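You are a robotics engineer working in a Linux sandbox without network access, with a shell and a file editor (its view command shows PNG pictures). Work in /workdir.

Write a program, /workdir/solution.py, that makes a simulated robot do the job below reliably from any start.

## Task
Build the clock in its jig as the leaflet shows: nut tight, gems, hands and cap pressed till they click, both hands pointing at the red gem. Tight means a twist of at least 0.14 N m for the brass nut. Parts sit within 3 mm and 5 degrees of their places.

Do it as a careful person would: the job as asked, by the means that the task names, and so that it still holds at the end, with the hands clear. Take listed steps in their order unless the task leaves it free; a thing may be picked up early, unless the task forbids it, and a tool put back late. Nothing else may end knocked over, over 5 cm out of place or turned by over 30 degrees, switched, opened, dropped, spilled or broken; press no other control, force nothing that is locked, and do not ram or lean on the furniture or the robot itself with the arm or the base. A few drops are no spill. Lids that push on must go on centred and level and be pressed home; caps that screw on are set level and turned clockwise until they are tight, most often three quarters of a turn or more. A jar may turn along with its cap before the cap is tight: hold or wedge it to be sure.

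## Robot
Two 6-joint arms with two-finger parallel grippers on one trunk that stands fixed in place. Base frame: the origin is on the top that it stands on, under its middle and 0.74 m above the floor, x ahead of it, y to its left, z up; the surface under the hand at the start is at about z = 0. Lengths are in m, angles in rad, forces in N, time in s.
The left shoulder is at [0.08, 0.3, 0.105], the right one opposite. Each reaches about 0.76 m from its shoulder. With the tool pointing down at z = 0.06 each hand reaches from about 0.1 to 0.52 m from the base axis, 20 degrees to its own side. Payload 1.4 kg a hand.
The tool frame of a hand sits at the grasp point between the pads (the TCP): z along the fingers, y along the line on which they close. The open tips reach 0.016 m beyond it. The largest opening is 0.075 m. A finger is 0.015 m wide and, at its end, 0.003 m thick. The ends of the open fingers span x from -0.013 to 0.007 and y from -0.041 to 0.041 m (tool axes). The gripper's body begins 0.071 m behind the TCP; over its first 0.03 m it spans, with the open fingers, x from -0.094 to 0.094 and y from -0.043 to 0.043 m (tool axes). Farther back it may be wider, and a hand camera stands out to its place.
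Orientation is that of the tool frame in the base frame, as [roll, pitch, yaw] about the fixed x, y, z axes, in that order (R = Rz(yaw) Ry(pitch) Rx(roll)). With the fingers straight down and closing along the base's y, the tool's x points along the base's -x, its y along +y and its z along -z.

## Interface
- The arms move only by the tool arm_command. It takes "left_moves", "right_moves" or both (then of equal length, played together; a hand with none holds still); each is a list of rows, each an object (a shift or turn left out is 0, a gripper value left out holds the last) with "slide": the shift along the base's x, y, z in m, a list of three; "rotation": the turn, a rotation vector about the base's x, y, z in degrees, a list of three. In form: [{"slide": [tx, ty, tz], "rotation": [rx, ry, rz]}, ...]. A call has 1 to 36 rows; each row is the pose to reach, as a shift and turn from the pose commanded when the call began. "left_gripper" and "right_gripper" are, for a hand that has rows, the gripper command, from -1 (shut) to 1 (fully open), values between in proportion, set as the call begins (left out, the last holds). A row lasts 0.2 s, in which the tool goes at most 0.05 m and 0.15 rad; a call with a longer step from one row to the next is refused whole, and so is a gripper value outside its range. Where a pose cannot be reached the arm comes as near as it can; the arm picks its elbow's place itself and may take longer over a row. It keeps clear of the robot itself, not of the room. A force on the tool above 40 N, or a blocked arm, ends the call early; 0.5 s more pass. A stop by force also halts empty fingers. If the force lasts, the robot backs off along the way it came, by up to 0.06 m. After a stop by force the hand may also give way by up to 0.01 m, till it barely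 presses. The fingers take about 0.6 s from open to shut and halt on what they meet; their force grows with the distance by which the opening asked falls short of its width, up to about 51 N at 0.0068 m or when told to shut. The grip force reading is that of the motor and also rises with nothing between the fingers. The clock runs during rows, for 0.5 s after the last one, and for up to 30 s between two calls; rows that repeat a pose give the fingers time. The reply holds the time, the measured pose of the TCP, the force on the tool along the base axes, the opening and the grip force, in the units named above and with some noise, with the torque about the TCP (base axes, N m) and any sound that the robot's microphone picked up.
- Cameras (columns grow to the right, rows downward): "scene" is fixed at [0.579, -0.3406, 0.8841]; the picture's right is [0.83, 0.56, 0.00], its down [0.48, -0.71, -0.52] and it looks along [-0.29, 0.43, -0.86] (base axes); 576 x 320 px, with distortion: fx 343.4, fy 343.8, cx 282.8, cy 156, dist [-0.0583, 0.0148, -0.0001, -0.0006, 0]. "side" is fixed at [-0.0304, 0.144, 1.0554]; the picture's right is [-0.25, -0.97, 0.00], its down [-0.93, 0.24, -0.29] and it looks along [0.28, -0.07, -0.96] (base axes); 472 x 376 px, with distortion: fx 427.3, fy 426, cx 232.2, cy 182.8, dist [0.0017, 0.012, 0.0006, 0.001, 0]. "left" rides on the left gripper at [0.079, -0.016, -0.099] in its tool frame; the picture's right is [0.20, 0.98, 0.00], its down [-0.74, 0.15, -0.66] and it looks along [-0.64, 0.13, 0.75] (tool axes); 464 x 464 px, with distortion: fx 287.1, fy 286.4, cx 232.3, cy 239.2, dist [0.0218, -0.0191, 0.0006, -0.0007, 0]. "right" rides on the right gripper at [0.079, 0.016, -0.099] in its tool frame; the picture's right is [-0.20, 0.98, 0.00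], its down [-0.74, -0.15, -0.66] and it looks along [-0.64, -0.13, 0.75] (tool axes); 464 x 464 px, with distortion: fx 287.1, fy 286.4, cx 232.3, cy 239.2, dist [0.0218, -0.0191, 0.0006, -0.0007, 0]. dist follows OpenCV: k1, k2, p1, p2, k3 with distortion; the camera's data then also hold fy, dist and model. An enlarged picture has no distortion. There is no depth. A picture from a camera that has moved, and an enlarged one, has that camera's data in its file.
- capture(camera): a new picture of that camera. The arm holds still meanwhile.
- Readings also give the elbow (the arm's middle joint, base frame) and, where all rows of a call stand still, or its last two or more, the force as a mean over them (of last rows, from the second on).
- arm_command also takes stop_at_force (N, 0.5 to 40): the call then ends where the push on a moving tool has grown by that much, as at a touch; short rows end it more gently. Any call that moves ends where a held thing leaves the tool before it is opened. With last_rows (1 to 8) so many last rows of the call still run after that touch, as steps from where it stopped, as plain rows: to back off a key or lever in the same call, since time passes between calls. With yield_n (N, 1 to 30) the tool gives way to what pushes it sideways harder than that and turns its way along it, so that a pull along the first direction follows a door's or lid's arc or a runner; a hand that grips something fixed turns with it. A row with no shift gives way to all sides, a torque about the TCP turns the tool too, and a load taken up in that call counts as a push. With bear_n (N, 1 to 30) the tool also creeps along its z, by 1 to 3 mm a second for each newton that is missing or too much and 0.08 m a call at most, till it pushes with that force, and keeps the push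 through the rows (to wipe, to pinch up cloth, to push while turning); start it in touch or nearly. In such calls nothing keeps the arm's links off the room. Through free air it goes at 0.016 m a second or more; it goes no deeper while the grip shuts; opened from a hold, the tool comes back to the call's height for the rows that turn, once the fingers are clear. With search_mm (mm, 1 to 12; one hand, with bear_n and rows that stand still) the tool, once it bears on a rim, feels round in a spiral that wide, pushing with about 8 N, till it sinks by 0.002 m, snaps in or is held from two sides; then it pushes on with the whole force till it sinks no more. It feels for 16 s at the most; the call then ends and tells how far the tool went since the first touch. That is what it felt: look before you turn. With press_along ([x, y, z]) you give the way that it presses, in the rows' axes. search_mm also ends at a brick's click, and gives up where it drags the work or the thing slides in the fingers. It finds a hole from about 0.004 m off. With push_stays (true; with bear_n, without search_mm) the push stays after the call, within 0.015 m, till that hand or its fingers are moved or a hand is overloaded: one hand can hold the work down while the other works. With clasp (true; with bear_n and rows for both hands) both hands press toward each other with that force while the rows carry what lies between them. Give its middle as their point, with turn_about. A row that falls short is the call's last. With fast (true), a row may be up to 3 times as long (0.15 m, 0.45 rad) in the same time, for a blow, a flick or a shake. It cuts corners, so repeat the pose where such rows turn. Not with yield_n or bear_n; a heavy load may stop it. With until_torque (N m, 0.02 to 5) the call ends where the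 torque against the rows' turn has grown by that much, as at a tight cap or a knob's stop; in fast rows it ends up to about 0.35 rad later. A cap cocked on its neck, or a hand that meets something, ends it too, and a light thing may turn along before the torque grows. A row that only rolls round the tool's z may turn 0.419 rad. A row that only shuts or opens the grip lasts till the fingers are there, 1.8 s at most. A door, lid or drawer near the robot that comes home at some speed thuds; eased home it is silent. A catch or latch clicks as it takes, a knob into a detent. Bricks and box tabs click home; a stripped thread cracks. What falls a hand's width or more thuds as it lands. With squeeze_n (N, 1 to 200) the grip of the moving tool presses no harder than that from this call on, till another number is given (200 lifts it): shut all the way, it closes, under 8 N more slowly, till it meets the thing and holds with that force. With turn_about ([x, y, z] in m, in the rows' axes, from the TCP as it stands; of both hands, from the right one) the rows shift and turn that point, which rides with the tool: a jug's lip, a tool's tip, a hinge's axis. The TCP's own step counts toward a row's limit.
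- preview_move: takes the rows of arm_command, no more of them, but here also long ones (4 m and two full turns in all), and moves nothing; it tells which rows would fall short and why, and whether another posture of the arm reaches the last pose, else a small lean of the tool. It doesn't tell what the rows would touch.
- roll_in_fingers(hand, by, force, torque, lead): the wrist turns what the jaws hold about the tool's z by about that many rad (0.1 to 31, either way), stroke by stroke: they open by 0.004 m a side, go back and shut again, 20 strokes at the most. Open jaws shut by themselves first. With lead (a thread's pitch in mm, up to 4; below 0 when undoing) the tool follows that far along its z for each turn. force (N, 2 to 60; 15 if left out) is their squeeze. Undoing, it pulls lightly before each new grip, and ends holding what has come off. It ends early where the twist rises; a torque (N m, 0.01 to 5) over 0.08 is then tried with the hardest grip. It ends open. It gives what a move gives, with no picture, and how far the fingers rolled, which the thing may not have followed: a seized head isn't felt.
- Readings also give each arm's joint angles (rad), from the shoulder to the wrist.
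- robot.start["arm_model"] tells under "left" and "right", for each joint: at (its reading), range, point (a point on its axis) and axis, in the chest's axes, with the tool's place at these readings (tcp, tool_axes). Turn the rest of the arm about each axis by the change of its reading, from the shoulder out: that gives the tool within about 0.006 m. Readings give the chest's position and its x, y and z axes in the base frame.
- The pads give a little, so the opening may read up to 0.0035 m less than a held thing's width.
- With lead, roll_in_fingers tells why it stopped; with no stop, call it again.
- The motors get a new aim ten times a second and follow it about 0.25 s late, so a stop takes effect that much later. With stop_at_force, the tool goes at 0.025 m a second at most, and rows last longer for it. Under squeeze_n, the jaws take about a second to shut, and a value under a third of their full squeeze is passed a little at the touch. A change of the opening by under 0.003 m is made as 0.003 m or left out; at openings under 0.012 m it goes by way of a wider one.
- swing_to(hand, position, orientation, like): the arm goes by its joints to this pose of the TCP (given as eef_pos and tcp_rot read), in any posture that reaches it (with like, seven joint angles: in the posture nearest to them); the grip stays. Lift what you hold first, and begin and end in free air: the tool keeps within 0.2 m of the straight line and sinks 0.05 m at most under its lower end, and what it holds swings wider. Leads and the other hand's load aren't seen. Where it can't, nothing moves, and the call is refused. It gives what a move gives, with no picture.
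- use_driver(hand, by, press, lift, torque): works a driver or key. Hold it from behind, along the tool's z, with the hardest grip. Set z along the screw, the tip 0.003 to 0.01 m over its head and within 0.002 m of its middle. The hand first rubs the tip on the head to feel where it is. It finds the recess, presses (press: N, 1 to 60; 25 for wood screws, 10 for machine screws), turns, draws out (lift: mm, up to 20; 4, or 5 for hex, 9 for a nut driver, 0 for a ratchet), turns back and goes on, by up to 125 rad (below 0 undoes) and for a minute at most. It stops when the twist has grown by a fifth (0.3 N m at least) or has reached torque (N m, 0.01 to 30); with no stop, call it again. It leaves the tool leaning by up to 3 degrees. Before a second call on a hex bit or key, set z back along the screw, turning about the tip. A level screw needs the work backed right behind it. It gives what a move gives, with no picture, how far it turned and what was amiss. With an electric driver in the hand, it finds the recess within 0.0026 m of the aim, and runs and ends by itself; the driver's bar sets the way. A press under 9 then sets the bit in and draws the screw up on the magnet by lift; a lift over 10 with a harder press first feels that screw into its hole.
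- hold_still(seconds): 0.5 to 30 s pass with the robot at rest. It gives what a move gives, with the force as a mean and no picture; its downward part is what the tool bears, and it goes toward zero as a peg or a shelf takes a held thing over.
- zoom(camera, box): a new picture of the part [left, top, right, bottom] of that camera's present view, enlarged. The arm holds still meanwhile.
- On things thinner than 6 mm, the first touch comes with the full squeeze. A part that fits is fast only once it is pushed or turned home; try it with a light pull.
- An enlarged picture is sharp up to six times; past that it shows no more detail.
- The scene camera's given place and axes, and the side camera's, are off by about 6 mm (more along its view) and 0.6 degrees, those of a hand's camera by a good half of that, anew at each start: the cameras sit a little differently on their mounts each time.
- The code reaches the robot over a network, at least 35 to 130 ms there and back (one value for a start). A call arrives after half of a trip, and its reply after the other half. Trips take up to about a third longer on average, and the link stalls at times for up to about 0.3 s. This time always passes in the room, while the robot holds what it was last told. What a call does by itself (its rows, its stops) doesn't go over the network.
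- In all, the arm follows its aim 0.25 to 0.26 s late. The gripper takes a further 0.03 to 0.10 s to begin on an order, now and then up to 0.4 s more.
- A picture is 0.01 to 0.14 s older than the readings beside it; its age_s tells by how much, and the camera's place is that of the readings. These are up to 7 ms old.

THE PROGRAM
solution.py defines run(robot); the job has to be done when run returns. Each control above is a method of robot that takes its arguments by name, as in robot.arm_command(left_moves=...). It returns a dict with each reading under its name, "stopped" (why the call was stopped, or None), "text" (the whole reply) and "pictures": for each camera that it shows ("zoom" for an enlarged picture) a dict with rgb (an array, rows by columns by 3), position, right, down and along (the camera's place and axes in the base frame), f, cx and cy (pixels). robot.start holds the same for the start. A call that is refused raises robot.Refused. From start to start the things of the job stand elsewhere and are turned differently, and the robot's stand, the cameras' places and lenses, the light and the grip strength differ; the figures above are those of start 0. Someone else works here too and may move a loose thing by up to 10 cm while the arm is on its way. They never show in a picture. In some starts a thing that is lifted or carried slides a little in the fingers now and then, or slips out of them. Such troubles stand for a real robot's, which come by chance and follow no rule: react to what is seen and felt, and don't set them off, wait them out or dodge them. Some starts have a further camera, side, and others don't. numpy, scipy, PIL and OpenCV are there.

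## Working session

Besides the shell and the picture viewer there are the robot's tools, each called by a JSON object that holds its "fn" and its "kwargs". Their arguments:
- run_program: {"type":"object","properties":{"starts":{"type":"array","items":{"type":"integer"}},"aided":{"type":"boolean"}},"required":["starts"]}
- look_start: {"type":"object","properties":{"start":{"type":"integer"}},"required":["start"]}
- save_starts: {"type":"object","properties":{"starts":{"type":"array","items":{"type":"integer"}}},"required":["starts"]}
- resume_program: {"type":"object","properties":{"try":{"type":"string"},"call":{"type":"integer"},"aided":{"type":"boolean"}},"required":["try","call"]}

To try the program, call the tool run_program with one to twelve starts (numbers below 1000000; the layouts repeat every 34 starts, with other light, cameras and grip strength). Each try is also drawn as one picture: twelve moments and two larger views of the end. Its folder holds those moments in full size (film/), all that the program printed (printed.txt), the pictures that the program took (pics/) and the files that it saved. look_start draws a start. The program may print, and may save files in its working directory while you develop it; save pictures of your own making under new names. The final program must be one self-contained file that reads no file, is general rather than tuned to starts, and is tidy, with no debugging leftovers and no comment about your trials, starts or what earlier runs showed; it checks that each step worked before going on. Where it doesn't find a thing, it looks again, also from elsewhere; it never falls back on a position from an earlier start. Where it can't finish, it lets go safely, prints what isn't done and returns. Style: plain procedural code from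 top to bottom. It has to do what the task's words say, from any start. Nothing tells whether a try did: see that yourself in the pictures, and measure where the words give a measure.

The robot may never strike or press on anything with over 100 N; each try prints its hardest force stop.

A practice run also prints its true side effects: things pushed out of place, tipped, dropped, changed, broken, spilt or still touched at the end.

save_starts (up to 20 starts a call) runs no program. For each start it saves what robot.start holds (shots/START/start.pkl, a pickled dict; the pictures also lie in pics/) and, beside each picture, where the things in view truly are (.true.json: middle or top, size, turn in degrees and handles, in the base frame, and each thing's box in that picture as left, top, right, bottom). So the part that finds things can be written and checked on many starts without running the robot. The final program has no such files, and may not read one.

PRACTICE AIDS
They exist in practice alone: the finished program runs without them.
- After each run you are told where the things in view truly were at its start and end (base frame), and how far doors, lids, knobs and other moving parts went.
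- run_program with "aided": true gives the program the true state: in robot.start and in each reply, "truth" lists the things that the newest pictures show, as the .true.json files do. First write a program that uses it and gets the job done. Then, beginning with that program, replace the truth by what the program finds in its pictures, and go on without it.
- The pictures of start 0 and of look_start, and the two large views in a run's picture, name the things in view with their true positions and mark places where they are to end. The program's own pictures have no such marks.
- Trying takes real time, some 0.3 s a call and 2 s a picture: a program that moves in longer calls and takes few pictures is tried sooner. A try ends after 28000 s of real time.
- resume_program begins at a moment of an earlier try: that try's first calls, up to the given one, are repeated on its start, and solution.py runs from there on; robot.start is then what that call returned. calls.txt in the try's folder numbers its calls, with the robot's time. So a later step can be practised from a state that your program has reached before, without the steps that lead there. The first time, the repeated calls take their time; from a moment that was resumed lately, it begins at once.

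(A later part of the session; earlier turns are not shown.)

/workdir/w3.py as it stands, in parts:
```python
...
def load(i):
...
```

```bash
cd /workdir && wc -l src/*.py && cat src/60_plan.py
```

```text
    90 src/10_geometry.py
    40 src/15_shapes.py
    46 src/16_parts.py
   137 src/20_arm.py
   305 src/30_vision.py
    72 src/35_table.py
   143 src/37_moving.py
   110 src/40_survey.py
   230 src/45_small.py
    87 src/50_search.py
   172 src/60_plan.py
   250 src/70_handle.py
   305 src/72_install.py
   176 src/75_dial.py
    55 src/80_nut.py
    69 src/90_job.py
  2287 total


# ---------------------------------------------------------------- choosing grasps

# Width between the pads, and how high over the part's underside the finger tips end, in mm; the squeeze in N.
GRIPS = {"movement": (8, 19, 200), "rubber washer": (24, -2.5, 7), "steel washer": (22, -2.5, 20), "nut": (22, 1, 200),
         "hour hand": (14, 2.4, 200), "minute hand": (14, 2.4, 200), "cap": (13, 2.2, 200), **dict.fromkeys(GEMS, (16, 2.3, 200))}
HOVER = 0.022
BLADE_IN_SIGHT = {"left": 5, "right": -5}  # degrees from straight ahead at which the camera sees a blade between the fingers

failed_picks = []


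def width_of(kind):
    return GRIPS[kind][0] * MM


def open_gap(kind, spare=9):
    return width_of(kind) + (spare + 5 * (kind == "movement")) * MM


def grasp(kind, azimuth, lean, higher):
    """A pose of the tool in the part's frame."""
    R = hand_turn(azimuth, lean)
    across, depth = 0.0, 3.5 * MM
    if abs(lean) < 38 * DEG:
        across = np.clip(8 * np.sin(lean), -3, 3) * MM
        depth = (waist(kind)[2] - GRIPS[kind][1] * MM - (6.25 * MM - abs(across)) * abs(np.sin(lean))) / np.cos(lean)
    return pose(R, waist(kind) - R @ [0.25 * MM + across, 0, 0.016 - depth + higher])


def strain(hand, T, rise, margin, care=7):
    """How awkward it is to hold T and to rise from it; infinite where the joints have less than margin left.

    care: how much it counts that the arm gets unsteady when it is stretched.
    """
    (q, low), (_, high) = joints_for(hand, T), joints_for(hand, shifted(T, rise * UP))
    room = min(low, high)
    stretched, cramped = np.linalg.norm((T[:3, 3] - ARM_BASE[hand])[:2]) - 0.44, 0.2 - np.linalg.norm(from_foot(T))
    return np.inf if room < margin else 2 * max(0.3 - room, 0) + 0.06 * abs(q[5]) + 0.15 * abs(q[4]) + care * max(stretched, 0) + 12 * max(cramped, 0)


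def ways_to_pick(thing, room, rough):
    """Yields the grasps that can be reached, the easiest first. Rough ones take a tilted part as if it stood upright."""
    kind, T = thing.kind, thing.T
    if kind not in POINTED:
        T = pose(turn(UP * np.arctan2(T[1, 2], T[0, 2])) @ turn([0, tilt_of(T), 0]), T[:3, 3])
    frame = by_waist(kind, np.eye(3), centre(thing) - 3 * MM * UP) if rough else T
    heights = (0, 1, 2, 4, 5) if rough else (0, 1, 2, 3) if "washer" in kind else (0, 1, 2)
    failed = [pick for pick in failed_picks if np.linalg.norm(pick.T[:3, 3] - centre(thing)) < 0.03]
    ways = []
    for azimuth in (-15, -5, 5, 15, 165, 180, 195) if "hand" in kind else range(0, 360, 15):
        for lean in range(-180, 180, 5):
            R = frame[:3, :3] @ hand_turn(azimuth * DEG, lean * DEG)
            if R[2, 2] < -np.cos(41 * DEG) and abs(R[2, 1]) < 0.2:
                G = frame @ grasp(kind, azimuth * DEG, lean * DEG, 0)
                for hand in HANDS:
                    cost = strain(hand, G, HOVER, 0.06) + abs(lean) * DEG + 0.3 * tilt_of(-R) + 3 * abs(R[2, 1])
                    cost += 2 * hidden(room.fine, (G @ mount(hand))[:3, 3] + HOVER * UP, centre(thing)[None])[0]
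                    if "hand" in kind:
                        cost += abs(lean) * DEG + 1.5 * abs(np.sin((azimuth + BLADE_IN_SIGHT[hand]) * DEG))
                    if np.linalg.norm((tool(hand) - G)[:3, 3]) < 0.05:
                        cost += 0.4 * np.linalg.norm(difference(tool(hand), G)[:3]) - 0.4
                    cost += sum(0.2 + 0.4 * (np.linalg.norm(difference(pick.T, G)[:3]) < 0.5) for pick in failed if pick.hand == hand)
                    ways += [(cost + 0.4 * higher + 0.04 * (15 - spare), hand, azimuth, lean, higher, spare)
                             for higher in heights for spare in (15, 9, 6) if cost < np.inf]
    for cost, hand, azimuth, lean, higher, spare in sorted(ways):
        G, gap = frame @ grasp(kind, azimuth * DEG, lean * DEG, higher * MM), open_gap(kind, spare + 2 * rough)
        if fits(room, G, gap):
            yield Record(cost=cost, hand=hand, T=G, gap=gap, inside=inverse(G) @ T, lean=lean * DEG, rough=rough, higher=higher,
                         key=(hand, lean, azimuth * (rough or kind in POINTED)))


def way_to_set(hand, kind, inside, step, room, margin):
    """The easiest pose of the tool that puts the held part in one of the step's free seats, or None."""
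    ways = []
    for seat in step.seats:
        for spin in [0] if kind in POINTED else range(0, 360, 10):
            spun = seat @ level((0, 0, 0), spin * DEG)
            T = step.host.T @ spun @ inverse(inside)
            ways.append(Record(cost=strain(hand, T, step.entry + 0.012, margin, 10 if kind in GEMS else 20), seat=seat, spun=spun, T=T))
    for way in sorted(ways, key=lambda way: way.cost):
        if way.cost < np.inf and fits(room, shifted(way.T, (step.drop + 4 * MM) * UP), open_gap(kind)):
            return way
    return None


def free_spots(thing):
    """Free places that both arms reach, each with a cost. Gems and the cap go between the holes of the tray if they can."""
    def ranked(spots, margin):
        spots = spots[height_at(height_map(all_but(thing), margin), spots) < spots[:, 2] + MM]
        left, right = (np.linalg.norm(spots - ARM_BASE[hand], axis=1) for hand in HANDS)
        crowded = height_at(height_map(all_but(thing), 0.024), spots) > spots[:, 2] + MM
        chosen = []
        for spot in spots[np.argsort(np.maximum(left, right - 0.04) + np.maximum(0.18 - spots[:, 0], 0) + 0.04 * crowded)]:
            if len(chosen) < 6 and all(np.linalg.norm(spot - rest) > 0.035 for rest in chosen):
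                chosen.append(spot)
        return [(0.05 * ((rank - thing.laid) % len(chosen)), spot) for rank, spot in enumerate(chosen)]

    on_table = ranked([0.29, 0.0, 0] + grid([0.15, 0.3, 0], 0.01), 0.04)
    if thing.kind not in TUMBLING or not all_of("tray"):
        return on_table
    on_tray = ranked(placed(the("tray").T, [(x * MM, y * MM, TRAY_TOP) for x in (-20, 20) for y in (-40, 0, 40)]), 0.012)
    return on_tray + [(cost + 6, spot) for cost, spot in on_table[:2]]


def way_to_lay(hand, kind, inside, spots, room, margin):
    """A pose of the tool that lays the held part down in a way in which it rests, as upright as can be and handy for the left arm."""
    ways = []
    for lean in np.arange(-45, 46, 1.5) * DEG:
        leaned = hand_turn(0, lean) @ inside[:3, :3]
        tilt = tilt_of(leaned)
        unrest = np.abs(tilt - np.array(SMALL["red gem" if kind in GEMS else kind]) * DEG).min()
        for cost, spot in spots if unrest < (4 if kind in GEMS else 55 if "washer" in kind else 30) * DEG else ():
            for heading in bearing_of(hand, spot) + np.arange(-105, 106, 15) * DEG:
                R = turn(UP * heading) @ leaned
                ahead = yaw_of(R) if kind in POINTED else np.arctan2(-R[1, 2], -R[0, 2])
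                unhandy = abs(wrap(ahead - bearing_of("left", spot))) * (0.6 if kind in POINTED else 0.3 * np.sin(tilt))
                ways.append((cost + 2 * tilt + 4 * unrest + 0.3 * abs(lean) + unhandy, spot, R))
    best = None
    for cost, spot, R in sorted(ways, key=lambda way: way[0]):
        if best and cost > best.cost:
            break
        T = by_waist(kind, R, spot * [1, 1, 0] + UP * waist_height(kind, R, spot[2], spot)) @ inverse(inside)
        cost += strain(hand, T, HOVER, margin)
        if cost < (best.cost if best else np.inf) and height_at(room.fine, placed(T @ inside, corners_of(kind))).max() < spot[2] + MM:
            if fits(room, shifted(T, (3 if "washer" in kind else 1) * MM * UP), open_gap(kind)):
                best = Record(cost=cost, T=T)
    return best


def best_pick(thing, step, room, rough):
    """A grasp that takes the part straight to a seat, else one that lays it down handier, else None."""
    picks, best, endings, asked = [], None, {}, {}

    def allowed(pick):
        way = (pick.hand, *pick.T[:3, :3].round(2).flat)
        if way not in asked:
            asked[way] = is_allowed(pick.hand, pick.T)
        return asked[way]

    for pick in ways_to_pick(thing, room, rough):
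        if best and pick.cost > best.total:
            break
        picks.append(pick)
        if abs(pick.lean) < 33 * DEG and thing.kind != "gem" and not rough:
            if pick.key not in endings:
                endings[pick.key] = way_to_set(pick.hand, thing.kind, pick.inside, step, room, 0.08)
            pick.total, pick.direct = pick.cost + (endings[pick.key].cost if endings[pick.key] else np.inf), True
            if pick.total < (best.total if best else np.inf) and allowed(pick):
                best = pick
    if best and best.total < 1.6:
        return best
    spots, tried = free_spots(thing), set()
    for pick in picks:
        if pick.key not in tried and len(tried) < 8 and allowed(pick):
            tried.add(pick.key)
            laying = way_to_lay(pick.hand, thing.kind, pick.inside, spots, room, 0.06)
            total = 1.0 + rough + 2 * ("washer" in thing.kind) + 0.5 * (pick.cost + laying.cost) if laying else np.inf
            if total < (best.total if best else np.inf):
                best = Record(**{**vars(pick), "total": total, "direct": False})
    return best


def plan(thing, step):
    """The best grasp, asking less of it and of the room round the hand where there is none."""
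    for margin in (10 * MM, 3 * MM):
        room = room_around(all_but(thing), margin)
        pick = best_pick(thing, step, room, False) or thing.kind in TUMBLING and best_pick(thing, step, room, True)
        if pick:
            return pick
    return None
```

```bash
cd /workdir && cat exp.py | head -60; python3 - <<'E'
import pickle
r=pickle.load(open('runs/037_start49/res.pkl','rb'))
print(len(r))
for x in r[:80]:
    print([round(v,3) if isinstance(v,float) else v for v in x[:7]], str(x[7])[:60].replace('\n',' '))
E
```

```text
def run(r):
    resume(r); gem=min(loose(*GEMS),key=lambda t:np.linalg.norm(t.T[:2,3]-[.15,.29])); res=[]
    for hand,x in (('right',146.8),('left',151.8)):
        park(partner(hand)); gem.T=level([x*MM,.291,.004]); room=room_around(all_but(gem),3*MM); c=[]
        p=np.array([.25,.1 if hand=="left" else -.05,.13]); travel(hand,pose(hand_turn(bearing_of(hand,p)),p))
        for az in range(0,360,15):
            for lean in range(-50,46,10):
                for side in (-24,-12,0,12,24):
                    G=gem.T@grasp('gem',az*DEG,lean*DEG,0); ctr=centre(gem); Rs=turn(turn(UP*az*DEG)[:,0]*side*DEG)
                    G=pose(Rs@G[:3,:3],ctr+Rs@(G[:3,3]-ctr))
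                    if strain(hand,G,HOVER,.06)<np.inf and fits(room,G,.027): c.append((az,lean,side,G))
        log(hand,len(c))
        for az,lean,side,G in c[::1+len(c)//260]:
            ok=[]
            for m in (12,6,0):
                T=shifted(G,-m*MM*unit(from_foot(G)*[1,1,0])); H=shifted(T,HOVER*UP)
                first,last=joints_for(hand,tool(hand))[0],joints_for(hand,H)[0]
                way=joint_way(hand,[first,first-.3*SHOULDER,last-.3*SHOULDER,last],.3)+[T]
                rows=as_rows([difference(as_read(hand,s),read_pose[hand]) for s in way])
                tx=plain_call('preview_move',**{hand+'_moves':rows})['text']
                if 'body' not in tx: break
            else: m=-1
            res.append((hand,az,lean,side,m,np.linalg.norm(from_foot(G)),joints_for(hand,G)[1],tx[-200:]))
    pickle.dump(res,open('res.pkl','wb'))
78
['right', 60, 30, 12, 12, np.float64(0.153), np.float64(0.225)] row 8: the arm would meet the other arm; short by 0.056 m an
['left', 45, 0, 12, -1, np.float64(0.163), np.float64(0.405)]  the arm would meet the robot's body; short by 0.029 m and 0
['left', 45, 10, 12, -1, np.float64(0.16), np.float64(0.395)] : the arm would meet the robot's body; short by 0.013 m and 
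['left', 45, 20, 12, -1, np.float64(0.157), np.float64(0.362)] w 7: the arm would meet the robot's body; short by 0.023 m a
['left', 60, -20, 12, 6, np.float64(0.168), np.float64(0.356)] every row is in reach
['left', 60, -10, 0, -1, np.float64(0.16), np.float64(0.424)]  6: the arm would meet the robot's body; short by 0.012 m an
['left', 60, -10, 12, 0, np.float64(0.166), np.float64(0.376)] every row is in reach
['left', 60, 0, 0, -1, np.float64(0.158), np.float64(0.397)]  6: the arm would meet the robot's body; short by 0.021 m an
['left', 60, 0, 12, -1, np.float64(0.164), np.float64(0.382)] : the arm would meet the robot's body; short by 0.005 m and 
['left', 60, 10, 12, -1, np.float64(0.162), np.float64(0.362)]  6: the arm would meet the robot's body; short by 0.012 m an
['left', 60, 20, 12, -1, np.float64(0.16), np.float64(0.323)]  7: the arm would meet the robot's body; short by 0.02 m and
['left', 60, 30, 12, -1, np.float64(0.157), np.float64(0.262)]  8: the arm would meet the robot's body; short by 0.023 m an
['left', 75, -30, 0, -1, np.float64(0.161), np.float64(0.392)] left hand would fall short: row 10 (row 10: the arm would me
['left', 75, -30, 12, 6, np.float64(0.167), np.float64(0.343)] every row is in reach
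['left', 75, -20, 0, -1, np.float64(0.16), np.float64(0.407)]  7: the arm would meet the robot's body; short by 0.008 m an
['left', 75, -20, 12, 6, np.float64(0.166), np.float64(0.359)] every row is in reach
['left', 75, -10, 0, -1, np.float64(0.159), np.float64(0.407)] : the arm would meet the robot's body; short by 0.017 m and 
['left', 75, -10, 12, 0, np.float64(0.166), np.float64(0.365)] every row is in reach
['left', 75, 0, 12, -1, np.float64(0.164), np.float64(0.359)] 6: the arm would meet the robot's body; short by 0.003 m and
['left', 75, 10, 12, -1, np.float64(0.164), np.float64(0.329)] w 7: the arm would meet the robot's body; short by 0.008 m a
['left', 75, 20, 12, -1, np.float64(0.163), np.float64(0.284)] : the arm would meet the robot's body; short by 0.008 m and 
['left', 75, 30, 12, -1, np.float64(0.162), np.float64(0.184)]  9: the arm would meet the robot's body; short by 0.01 m and
['left', 90, -30, 0, -1, np.float64(0.157), np.float64(0.402)] 8: the arm would meet the robot's body; short by 0.007 m and
['left', 90, -30, 12, 0, np.float64(0.164), np.float64(0.358)] every row is in reach
['left', 90, -20, 12, -1, np.float64(0.164), np.float64(0.359)] left hand would fall short: row 11 (row 11: the arm would me
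['left', 90, -10, 12, -1, np.float64(0.165), np.float64(0.351)]  9: the arm would meet the robot's body; short by 0.023 m an
['left', 90, 0, 12, -1, np.float64(0.165), np.float64(0.334)] : the arm would meet the robot's body; short by 0.004 m and 
['left', 90, 10, 12, -1, np.float64(0.165), np.float64(0.296)] 0: the arm would meet the robot's body; short by 0.029 m and
['left', 90, 20, 12, -1, np.float64(0.165), np.float64(0.247)] : the arm would meet the robot's body; short by 0.026 m and 
['left', 105, -30, 12, -1, np.float64(0.16), np.float64(0.367)] : the arm would meet the robot's body; short by 0.004 m and 
['left', 105, -20, 12, -1, np.float64(0.162), np.float64(0.352)]  the arm would meet the robot's body; short by 0.007 m and 0
['left', 105, -10, 12, -1, np.float64(0.163), np.float64(0.332)]  the arm would meet the robot's body; short by 0.009 m and 0
['left', 105, 0, 12, -1, np.float64(0.164), np.float64(0.307)] : the arm would meet the robot's body; short by 0.008 m and 
['left', 105, 10, 12, -1, np.float64(0.166), np.float64(0.264)]  8: the arm would meet the robot's body; short by 0.006 m an
['left', 105, 20, 12, -1, np.float64(0.167), np.float64(0.077)] 9: the arm would meet the robot's body; short by 0.005 m and
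['left', 120, 0, 12, -1, np.float64(0.163), np.float64(0.276)]  8: the arm would meet the robot's body; short by 0.021 m an
['left', 120, 10, 12, -1, np.float64(0.166), np.float64(0.122)] 9: the arm would meet the robot's body; short by 0.02 m and 
['left', 240, -30, -12, -1, np.float64(0.157), np.float64(0.367)] 6: the arm would meet the robot's body; short by 0.015 m and
['left', 240, -20, -12, -1, np.float64(0.16), np.float64(0.347)] 6: the arm would meet the robot's body; short by 0.015 m and
['left', 240, -10, -12, -1, np.float64(0.162), np.float64(0.325)] 7: the arm would meet the robot's body; short by 0.014 m and
['left', 240, 0, -12, -1, np.float64(0.164), np.float64(0.299)] ow 8: the arm would meet the robot's body; short by 0.012 m 
['left', 240, 10, -12, -1, np.float64(0.166), np.float64(0.256)] 8: the arm would meet the robot's body; short by 0.01 m and 
['left', 240, 20, -12, -1, np.float64(0.168), np.float64(0.083)] : the arm would meet the robot's body; short by 0.006 m and 
['left', 255, -30, -12, -1, np.float64(0.161), np.float64(0.362)] w 8: the arm would meet the robot's body; short by 0.02 m an
['left', 255, -20, -12, -1, np.float64(0.163), np.float64(0.358)]  6: the arm would meet the robot's body; short by 0.004 m an
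['left', 255, -10, -12, -1, np.float64(0.164), np.float64(0.347)]  6: the arm would meet the robot's body; short by 0.006 m an
['left', 255, 0, -12, -1, np.float64(0.164), np.float64(0.327)] w 7: the arm would meet the robot's body; short by 0.007 m a
['left', 255, 10, -12, -1, np.float64(0.166), np.float64(0.288)] : the arm would meet the robot's body; short by 0.005 m and 
['left', 255, 20, -12, -1, np.float64(0.166), np.float64(0.238)] : the arm would meet the robot's body; short by 0.027 m and 
['left', 270, -30, -12, 0, np.float64(0.165), np.float64(0.347)] every row is in reach
['left', 270, -30, 0, -1, np.float64(0.159), np.float64(0.396)] 6: the arm would meet the robot's body; short by 0.008 m and
['left', 270, -20, -12, 0, np.float64(0.165), np.float64(0.36)] every row is in reach
['left', 270, -20, 0, -1, np.float64(0.159), np.float64(0.405)] : the arm would meet the robot's body; short by 0.017 m and 
['left', 270, -10, -12, -1, np.float64(0.165), np.float64(0.362)] w 8: the arm would meet the robot's body; short by 0.026 m a
['left', 270, -10, 0, -1, np.float64(0.158), np.float64(0.396)] 6: the arm would meet the robot's body; short by 0.025 m and
['left', 270, 0, -12, -1, np.float64(0.165), np.float64(0.353)]  6: the arm would meet the robot's body; short by 0.007 m an
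['left', 270, 10, -12, -1, np.float64(0.165), np.float64(0.321)]  the arm would meet the robot's body; short by 0.008 m and 0
['left', 270, 20, -12, -1, np.float64(0.164), np.float64(0.274)]  the arm would meet the robot's body; short by 0.008 m and 0
['left', 270, 30, -12, -1, np.float64(0.164), np.float64(0.191)]  the arm would meet the robot's body; short by 0.005 m and 0
['left', 285, -30, -12, 12, np.float64(0.169), np.float64(0.33)] every row is in reach
['left', 285, -30, 0, -1, np.float64(0.163), np.float64(0.38)] ow 9: the arm would meet the robot's body; short by 0.022 m 
['left', 285, -20, -12, 0, np.float64(0.167), np.float64(0.357)] every row is in reach
['left', 285, -20, 0, -1, np.float64(0.161), np.float64(0.407)] 6: the arm would meet the robot's body; short by 0.006 m and
['left', 285, -10, -12, -1, np.float64(0.166), np.float64(0.373)] left hand would fall short: row 7, 8, 9 (row 7: the arm woul
['left', 285, -10, 0, -1, np.float64(0.16), np.float64(0.42)] 6: the arm would meet the robot's body; short by 0.016 m and
['left', 285, 0, -12, -1, np.float64(0.164), np.float64(0.376)]  6: the arm would meet the robot's body; short by 0.007 m an
['left', 285, 10, -12, -1, np.float64(0.163), np.float64(0.354)]  the arm would meet the robot's body; short by 0.013 m and 0
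['left', 285, 20, -12, -1, np.float64(0.162), np.float64(0.313)]  the arm would meet the robot's body; short by 0.015 m and 0
['left', 285, 30, -12, -1, np.float64(0.16), np.float64(0.252)] : the arm would meet the robot's body; short by 0.016 m and 
['left', 300, -30, -12, 12, np.float64(0.171), np.float64(0.314)] every row is in reach
['left', 300, -20, -12, 6, np.float64(0.169), np.float64(0.355)] every row is in reach
['left', 300, -10, -12, 0, np.float64(0.166), np.float64(0.384)] every row is in reach
['left', 300, 0, -12, -1, np.float64(0.164), np.float64(0.399)] row 5: the arm would meet the robot's body; short by 0.005 m
['left', 300, 10, -12, -1, np.float64(0.161), np.float64(0.387)]  the arm would meet the robot's body; short by 0.012 m and 0
['left', 300, 20, -12, -1, np.float64(0.159), np.float64(0.352)] : the arm would meet the robot's body; short by 0.017 m and 
['left', 315, -20, -12, -1, np.float64(0.169), np.float64(0.354)]  9: the arm would meet the robot's body; short by 0.015 m an
['left', 315, -10, -12, -1, np.float64(0.166), np.float64(0.394)] : the arm would meet the robot's body; short by 0.017 m and 
['left', 315, 10, -12, -1, np.float64(0.159), np.float64(0.417)]  the arm would meet the robot's body; short by 0.034 m and 0
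```

```bash
cd /workdir && cat src/10_geometry.py src/15_shapes.py src/16_parts.py src/20_arm.py
```

```text
"""Builds the sunflower clock of the leaflet with two arms and the cameras on their hands."""
from types import SimpleNamespace as Record

import cv2
import numpy as np
from scipy.optimize import least_squares
from scipy.spatial import ConvexHull
from scipy.spatial.transform import Rotation

MM = 0.001
DEG = np.pi / 180
UP = np.array([0.0, 0.0, 1.0])
HANDS = ("left", "right")


class Trouble(Exception):
    """A step did not work."""


# ---------------------------------------------------------------- poses (4 x 4 matrices)

def unit(v):
    return v / np.maximum(np.linalg.norm(v, axis=-1, keepdims=True), 1e-12)


def wrap(angle):
    return (angle + np.pi) % (2 * np.pi) - np.pi


def pose(rotation=None, position=(0, 0, 0)):
    T = np.eye(4)
    if rotation is not None:
        T[:3, :3] = rotation
    T[:3, 3] = position
    return T


def turn(vector):
    return cv2.Rodrigues(np.asarray(vector, float))[0]


def turn_of(rotation):
    return Rotation.from_matrix(rotation).as_rotvec()


def turn_onto(a, b):
    """The smallest rotation that takes direction a to direction b."""
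    axis = np.cross(a, b)
    return turn(unit(axis) * np.arctan2(np.linalg.norm(axis), np.dot(a, b)))


def level(position, yaw=0.0):
    return pose(turn(UP * yaw), position)


def yaw_of(T):
    return np.arctan2(T[1, 0], T[0, 0])


def tilt_of(T):
    return np.arccos(np.clip(T[2, 2], -1, 1))


def inverse(T):
    return pose(T[:3, :3].T, -T[:3, :3].T @ T[:3, 3])


def placed(T, points):
    return np.asarray(points, float) @ T[:3, :3].T + T[:3, 3]


def shifted(T, shift):
    return pose(T[:3, :3], T[:3, 3] + shift)


def nudged(T, x):
    """T turned about its own origin by x[:3] and shifted by x[3:], in the outer axes."""
    return pose(turn(x[:3]) @ T[:3, :3], T[:3, 3] + x[3:6])


def difference(A, B):
    """The turn and shift that take B to A."""
    return np.r_[turn_of(A[:3, :3] @ B[:3, :3].T), A[:3, 3] - B[:3, 3]]


def circle(radius, z=0.0, count=24):
    a = np.arange(count) * 2 * np.pi / count
    return np.c_[radius * np.cos(a), radius * np.sin(a), np.full(count, z)]




# ---------------------------------------------------------------- shapes: lists of convex solids and flat marks, in mm

def solid(colour, points):
    points = np.asarray(points, float) * MM
    planes = ConvexHull(points).equations
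    return Record(colour=colour, points=points, planes=planes[np.unique(planes.round(5), axis=0, return_index=True)[1]])


def mark(colour, outline, z):
    """A flat patch that faces up. Its outline runs anticlockwise."""
    return Record(colour=colour, points=np.c_[np.asarray(outline)[:, :2], np.full(len(outline), z)] * MM, planes=None)


def lathe(colour, *rings, at=(0, 0)):
    return solid(colour, np.concatenate([circle(radius, z, 32) + [*at, 0] for radius, z in rings]))


def spot(colour, radius, z, at=(0, 0)):
    return mark(colour, circle(radius) + [*at, 0], z)


def oblong(x0, x1, y0, y1, corner=0.0):
    middles = ((x1 - corner, y1 - corner), (x0 + corner, y1 - corner), (x0 + corner, y0 + corner), (x1 - corner, y0 + corner))
    return np.array([(x + corner * np.cos(a), y + corner * np.sin(a)) for i, (x, y) in enumerate(middles)
                     for a in (i + np.linspace(0, 1, 5 if corner else 1)) * np.pi / 2])


def prism(colour, outline, bottom, top):
    return solid(colour, [(x, y, z) for z in (bottom, top) for x, y in outline])


def mosaic(colour, inside, z, cell=2.8):
    """The patch of the dial's tiles whose middles pass the test inside(radius, angle)."""
    x, y = np.meshgrid(*2 * [(np.arange(68) - 33.5) * cell])
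    tiles = np.kron(inside(np.hypot(x, y), np.arctan2(y, x)), np.ones((6, 6))).astype(np.uint8)
    outline = max(cv2.findContours(tiles, cv2.RETR_EXTERNAL, cv2.CHAIN_APPROX_SIMPLE)[0], key=len)[::-1, 0]
    return mark(colour, (np.round((outline + 0.5) / 6) - 34) * cell, z)


def gripper_shape(gap):
    """The two finger tips, the two finger roots and the body, in the tool frame."""
    def section(z, x0, x1, y0, y1):
        return [(x, gap / 2 / MM + y, z) for x in (x0, x1) for y in (y0, y1)]
    knee = section(-11.3, -28, 7, 0.65, 7.7)
    parts = (section(16, -6, 6.5, 0, 3) + knee, knee + section(-58, 7.5, 7.6, 3.9, 27) + section(-35, -53.6, -53, 3.4, 13) + section(-58, -53.6, -53, 3.4, 13))
    return [solid("black", np.array(part) * [1, side, 1]) for part in parts for side in (1, -1)] + [prism(None, oblong(-94, 8, -72, 72), -100, -56)]


def gem_shape(colour):
    return [lathe("brass", (1.3, -4), (2.5, -2), (2.4, 0)), lathe("brass", (7.4, 0), (8, 0.6), (8, 8)),
            lathe(colour, (7.5, 8), (6.5, 10.7), (4, 13.2))]


def hand_shape(colour, bore, *half_blade):
    return [lathe(colour, (7, 0), (7, 8)), prism(colour, [*half_blade, *[(x, -y) for x, y in half_blade]], 1.3, 3.2), spot(None, bore, 8)]


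BASE_TOP, TRAY_TOP, BOARD_TOP, POST_TOP, PEDESTAL_TOP = np.array([40, 12, 8, 18, 30]) * MM
GEM_RING, PEG_RADIUS, DIAL_RADIUS = np.array([76, 50, 95]) * MM
TRAY_HOLES = [(x, y, 12) for x in (-40, 0, 40) for y in (-60, -20, 20, 60)]
HALF_POCKET = [(24.5, 27.5), (8, 27.5), (8, 47.7), (-20, 47.7), (-20, 27.5), (-36.6, 27.5)]

SHAPES = {
    "base": [prism("pine", oblong(-94, 94, -94, 94), 4, 14), prism("oak", oblong(-75, 75, -75, 75, 12), 14, 39.3),
             mark(None, oblong(-75, 75, -75, 75, 12), 40), mark(None, HALF_POCKET + [(x, -y) for x, y in HALF_POCKET[::-1]], 39.5),
             lathe("brass", (2.2, 40), (2.2, 43), (1.2, 44.5), at=(50, 0)),
             *[prism(None, oblong(76, 91.6, -38, 38) @ turn(UP * k * np.pi / 2)[:2, :2], 14, 25) for k in range(4)]],
    "tray": [prism("pine", oblong(-60, 60, -80, 80, 4), 0, 12), *[spot(None, 2.8, z, (x, y)) for x, y, z in TRAY_HOLES]],
    "board": [prism("pine", oblong(-56, 56, -111, 111), 0, 8)],
    "movement": [prism(None, oblong(-36, 24, -27, 27, 2.6), 0, 16), mark("label", oblong(-32.2, -20, -23.1, 23.1), 16.1),
                 lathe("brass", (4, 16), (4, 33), (3, 34)), lathe("steel", (2.5, 34), (2.5, 41.3), (1.8, 42)), lathe("steel", (1.25, 42), (1.25, 54.5))],
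    "dial": [lathe(None, (95, 0), (95, 3.8)), mosaic("white", lambda r, a: r < 87.3, 4), mosaic("navy", lambda r, a: r < 64.4, 4),
             mosaic("yellow", lambda r, a: r < 47 + 10.5 * np.abs(np.sin(6 * a)) ** 1.5, 4),
             mosaic("orange", lambda r, a: r < 29.75 + 11.25 * np.abs(np.cos(6 * a)) ** 0.7, 4), mosaic("brown", lambda r, a: r < 19.4, 4)],
    "rubber washer": [lathe("rubber", (12, 0), (12, 4)), spot(None, 4.6, 4)],
    "steel washer": [lathe(None, (11.1, 0), (11.1, 1.8)), spot("steel", 11.1, 2), spot(None, 4.85, 2)],
    "nut": [lathe("brass", (10.3, 0), (10.9, 0.6), (10.9, 7.4), (10.3, 8)), spot(None, 4.85, 8)],
    "hour hand": hand_shape("black", 3.4, (6, 2.6), (27.7, 5.7), (42.5, 0.1)),
    "minute hand": hand_shape("pale", 1.3, (6, 2.6), (41, 4), (62.5, 0.1)),
    "cap": [lathe("brass", (6.4, 0), (6.4, 8)), spot(None, 6.4, 8), lathe("purple", (5.8, 8), (5, 10.2), (3.1, 12.3))],
    **{colour + " gem": gem_shape(colour) for colour in ("red", "blue", "green", "pink")},
    "gem": gem_shape("jewel"),
    "pedestal": [lathe(None, (46, 0), (46, 30))],
}


# ---------------------------------------------------------------- the arms

ARM_BASE = {"left": np.array([0.06, 0.3, 0.0]), "right": np.array([0.06, -0.3, 0.0])}
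SHOULDER_OUT, SHOULDER_UP = 0.02, 0.105
LINKS, FOREARM_RISE = np.array([0.2640, 0.2522, 0.0740]), 1.8110
WRIST_IN_TOOL = np.array([-0.044, 0.0, -0.1663])
FINGERS_DOWN = np.diag([-1.0, 1.0, -1.0])
JOINT_LOW = np.array([-2.5, -1.536, 0.035, -1.536, -1.536, -2.059])
JOINT_HIGH = np.array([2.5, 2.059, 3.054, 1.536, 1.536, 2.059])
FULL_GAP = 0.075

robot = None
reading = {}
read_pose = {}
arm_error = {hand: np.zeros(12) for hand in HANDS}  # of the six joints, then the turn and shift of the arm's foot
trim = {hand: 0.0 for hand in HANDS}  # how much higher the tool is than that says, where it stands now
opening = {hand: FULL_GAP for hand in HANDS}
sounds = []


def partner(hand):
    return HANDS[1 - HANDS.index(hand)]


def forward(q):
    """The tool's pose from the arm's foot. q: bearing, shoulder, elbow, wrist pitch, swing, roll."""
    rises = np.array([np.pi / 2 - q[1], FOREARM_RISE - q[1] - q[2], np.pi / 2 - q[1] - q[2] - q[3]])
    out, up = SHOULDER_OUT + LINKS @ np.cos(rises), SHOULDER_UP + LINKS @ np.sin(rises)
    R = turn(UP * q[0]) @ turn([0, q[1] + q[2] + q[3] - np.pi, 0]) @ turn([q[4], 0, 0]) @ turn(UP * q[5]) @ FINGERS_DOWN
    return pose(R, [out * np.cos(q[0]), out * np.sin(q[0]), up] - R @ WRIST_IN_TOOL)


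def backward(T):
    """The joint angles for a pose from the arm's foot, and the room left before the elbow is nearly straight."""
    upper, fore, link = LINKS
    wrist = placed(T, WRIST_IN_TOOL)
    bearing = np.arctan2(wrist[1], wrist[0])
    R = turn(-UP * bearing) @ T[:3, :3] @ FINGERS_DOWN
    pitch, swing, roll = np.arctan2(R[0, 2], R[2, 2]), -np.arcsin(np.clip(R[1, 2], -1, 1)), np.arctan2(R[1, 0], R[1, 1])
    out = np.hypot(wrist[0], wrist[1]) - SHOULDER_OUT + link * np.sin(pitch)
    up = wrist[2] - SHOULDER_UP + link * np.cos(pitch)
    span = np.hypot(out, up)
    at_shoulder = np.arccos(np.clip((upper ** 2 + span ** 2 - fore ** 2) / (2 * upper * span), -1, 1))
    at_wrist = np.arccos(np.clip((fore ** 2 + span ** 2 - upper ** 2) / (2 * fore * span), -1, 1))
    shoulder = np.pi / 2 - np.arctan2(up, out) - at_shoulder
    elbow = FOREARM_RISE - np.pi / 2 + at_shoulder + at_wrist
    stretch = at_shoulder + at_wrist - 0.3 - 10 * max(span - upper - fore, 0)
    return np.array([bearing, shoulder, elbow, pitch + np.pi - shoulder - elbow, swing, roll]), stretch


def foot_of(hand, error):
    return nudged(pose(None, ARM_BASE[hand]), error[6:])


def pose_at(hand, q):
    """Where the tool truly is when the motors stand at q."""
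    return shifted(foot_of(hand, arm_error[hand]) @ forward(q + arm_error[hand][:6]), trim[hand] * UP)


def joints_for(hand, T):
    """The motor angles that put the tool at T, and the room left to their limits (below 0: out of reach)."""
    q, stretch = backward(inverse(foot_of(hand, arm_error[hand])) @ shifted(T, -trim[hand] * UP))
    q -= arm_error[hand][:6]
    return q, min(np.min(q - JOINT_LOW), np.min(JOINT_HIGH - q), stretch)


def motor_angles(hand, read):
    return backward(shifted(read, -ARM_BASE[hand]))[0]


def as_read(hand, T):
    return shifted(forward(joints_for(hand, T)[0]), ARM_BASE[hand])


def take_readings(reply):
    reading.update({key: value for key, value in reply.items() if key.startswith(HANDS)})
    for hand in HANDS:
        if hand + "_eef_pos" in reply:
            read_pose[hand] = pose(Rotation.from_euler("xyz", reply[hand + "_tcp_rot"]).as_matrix(), reply[hand + "_eef_pos"])


def tool(hand):
    return pose_at(hand, motor_angles(hand, read_pose[hand]))


def hand_turn(heading, lean=0.0, side=0.0):
    """Fingers down with the camera looking along heading, then leaned ahead and aside."""
    return turn(UP * heading) @ turn([side, 0, 0]) @ turn([0, -lean, 0]) @ FINGERS_DOWN


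def call(control, **arguments):
    try:
        reply = getattr(robot, control)(**arguments)
    except robot.Refused as refusal:
        raise Trouble(f"{control} was refused: {refusal}")
    take_readings(reply)
    sounds.append(str(reply.get("heard")))
    return reply


def as_rows(steps):
    return [{"rotation": (np.asarray(s[:3]) / DEG).tolist(), "slide": np.asarray(s[3:], float).tolist()} for s in steps]


def command(hand, steps, gap=None, **options):
    """One arm_command. Each step is a turn and a shift from the present pose."""
    if gap is not None:
        opening[hand] = gap
        options[hand + "_gripper"] = float(np.clip(2 * gap / FULL_GAP - 1, -1, 1))
    reply = call("arm_command", **{hand + "_moves": as_rows(steps)}, **options)
    if reply["stopped"] and not options.keys() & {"bear_n", "until_torque", "stop_at_force"}:
        raise Trouble(reply["stopped"])
    return reply


def between(A, B, stride, twist):
    """Poses on the straight way from A to B, A left out."""
    d = difference(B, A)
    count = int(np.ceil(max(np.linalg.norm(d[3:]) / stride, np.linalg.norm(d[:3]) / twist, 1)))
    return [nudged(A, d * (i + 1) / count) for i in range(count)]


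def follow(hand, poses, stride=0.04, rest=2, **options):
    """Takes the tool through these true poses."""
    way = [read_pose[hand]]
    for T in poses:
        way += between(way[-1], as_read(hand, T), stride, 0.38 if options.get("fast") else 0.13)
    way += way[-1:] * rest
    for first in range(0, len(way) - 1, 36):
        reply = command(hand, [difference(T, way[first]) for T in way[first + 1:first + 37]], **options)
        if reply["stopped"]:
            break
    return reply
```

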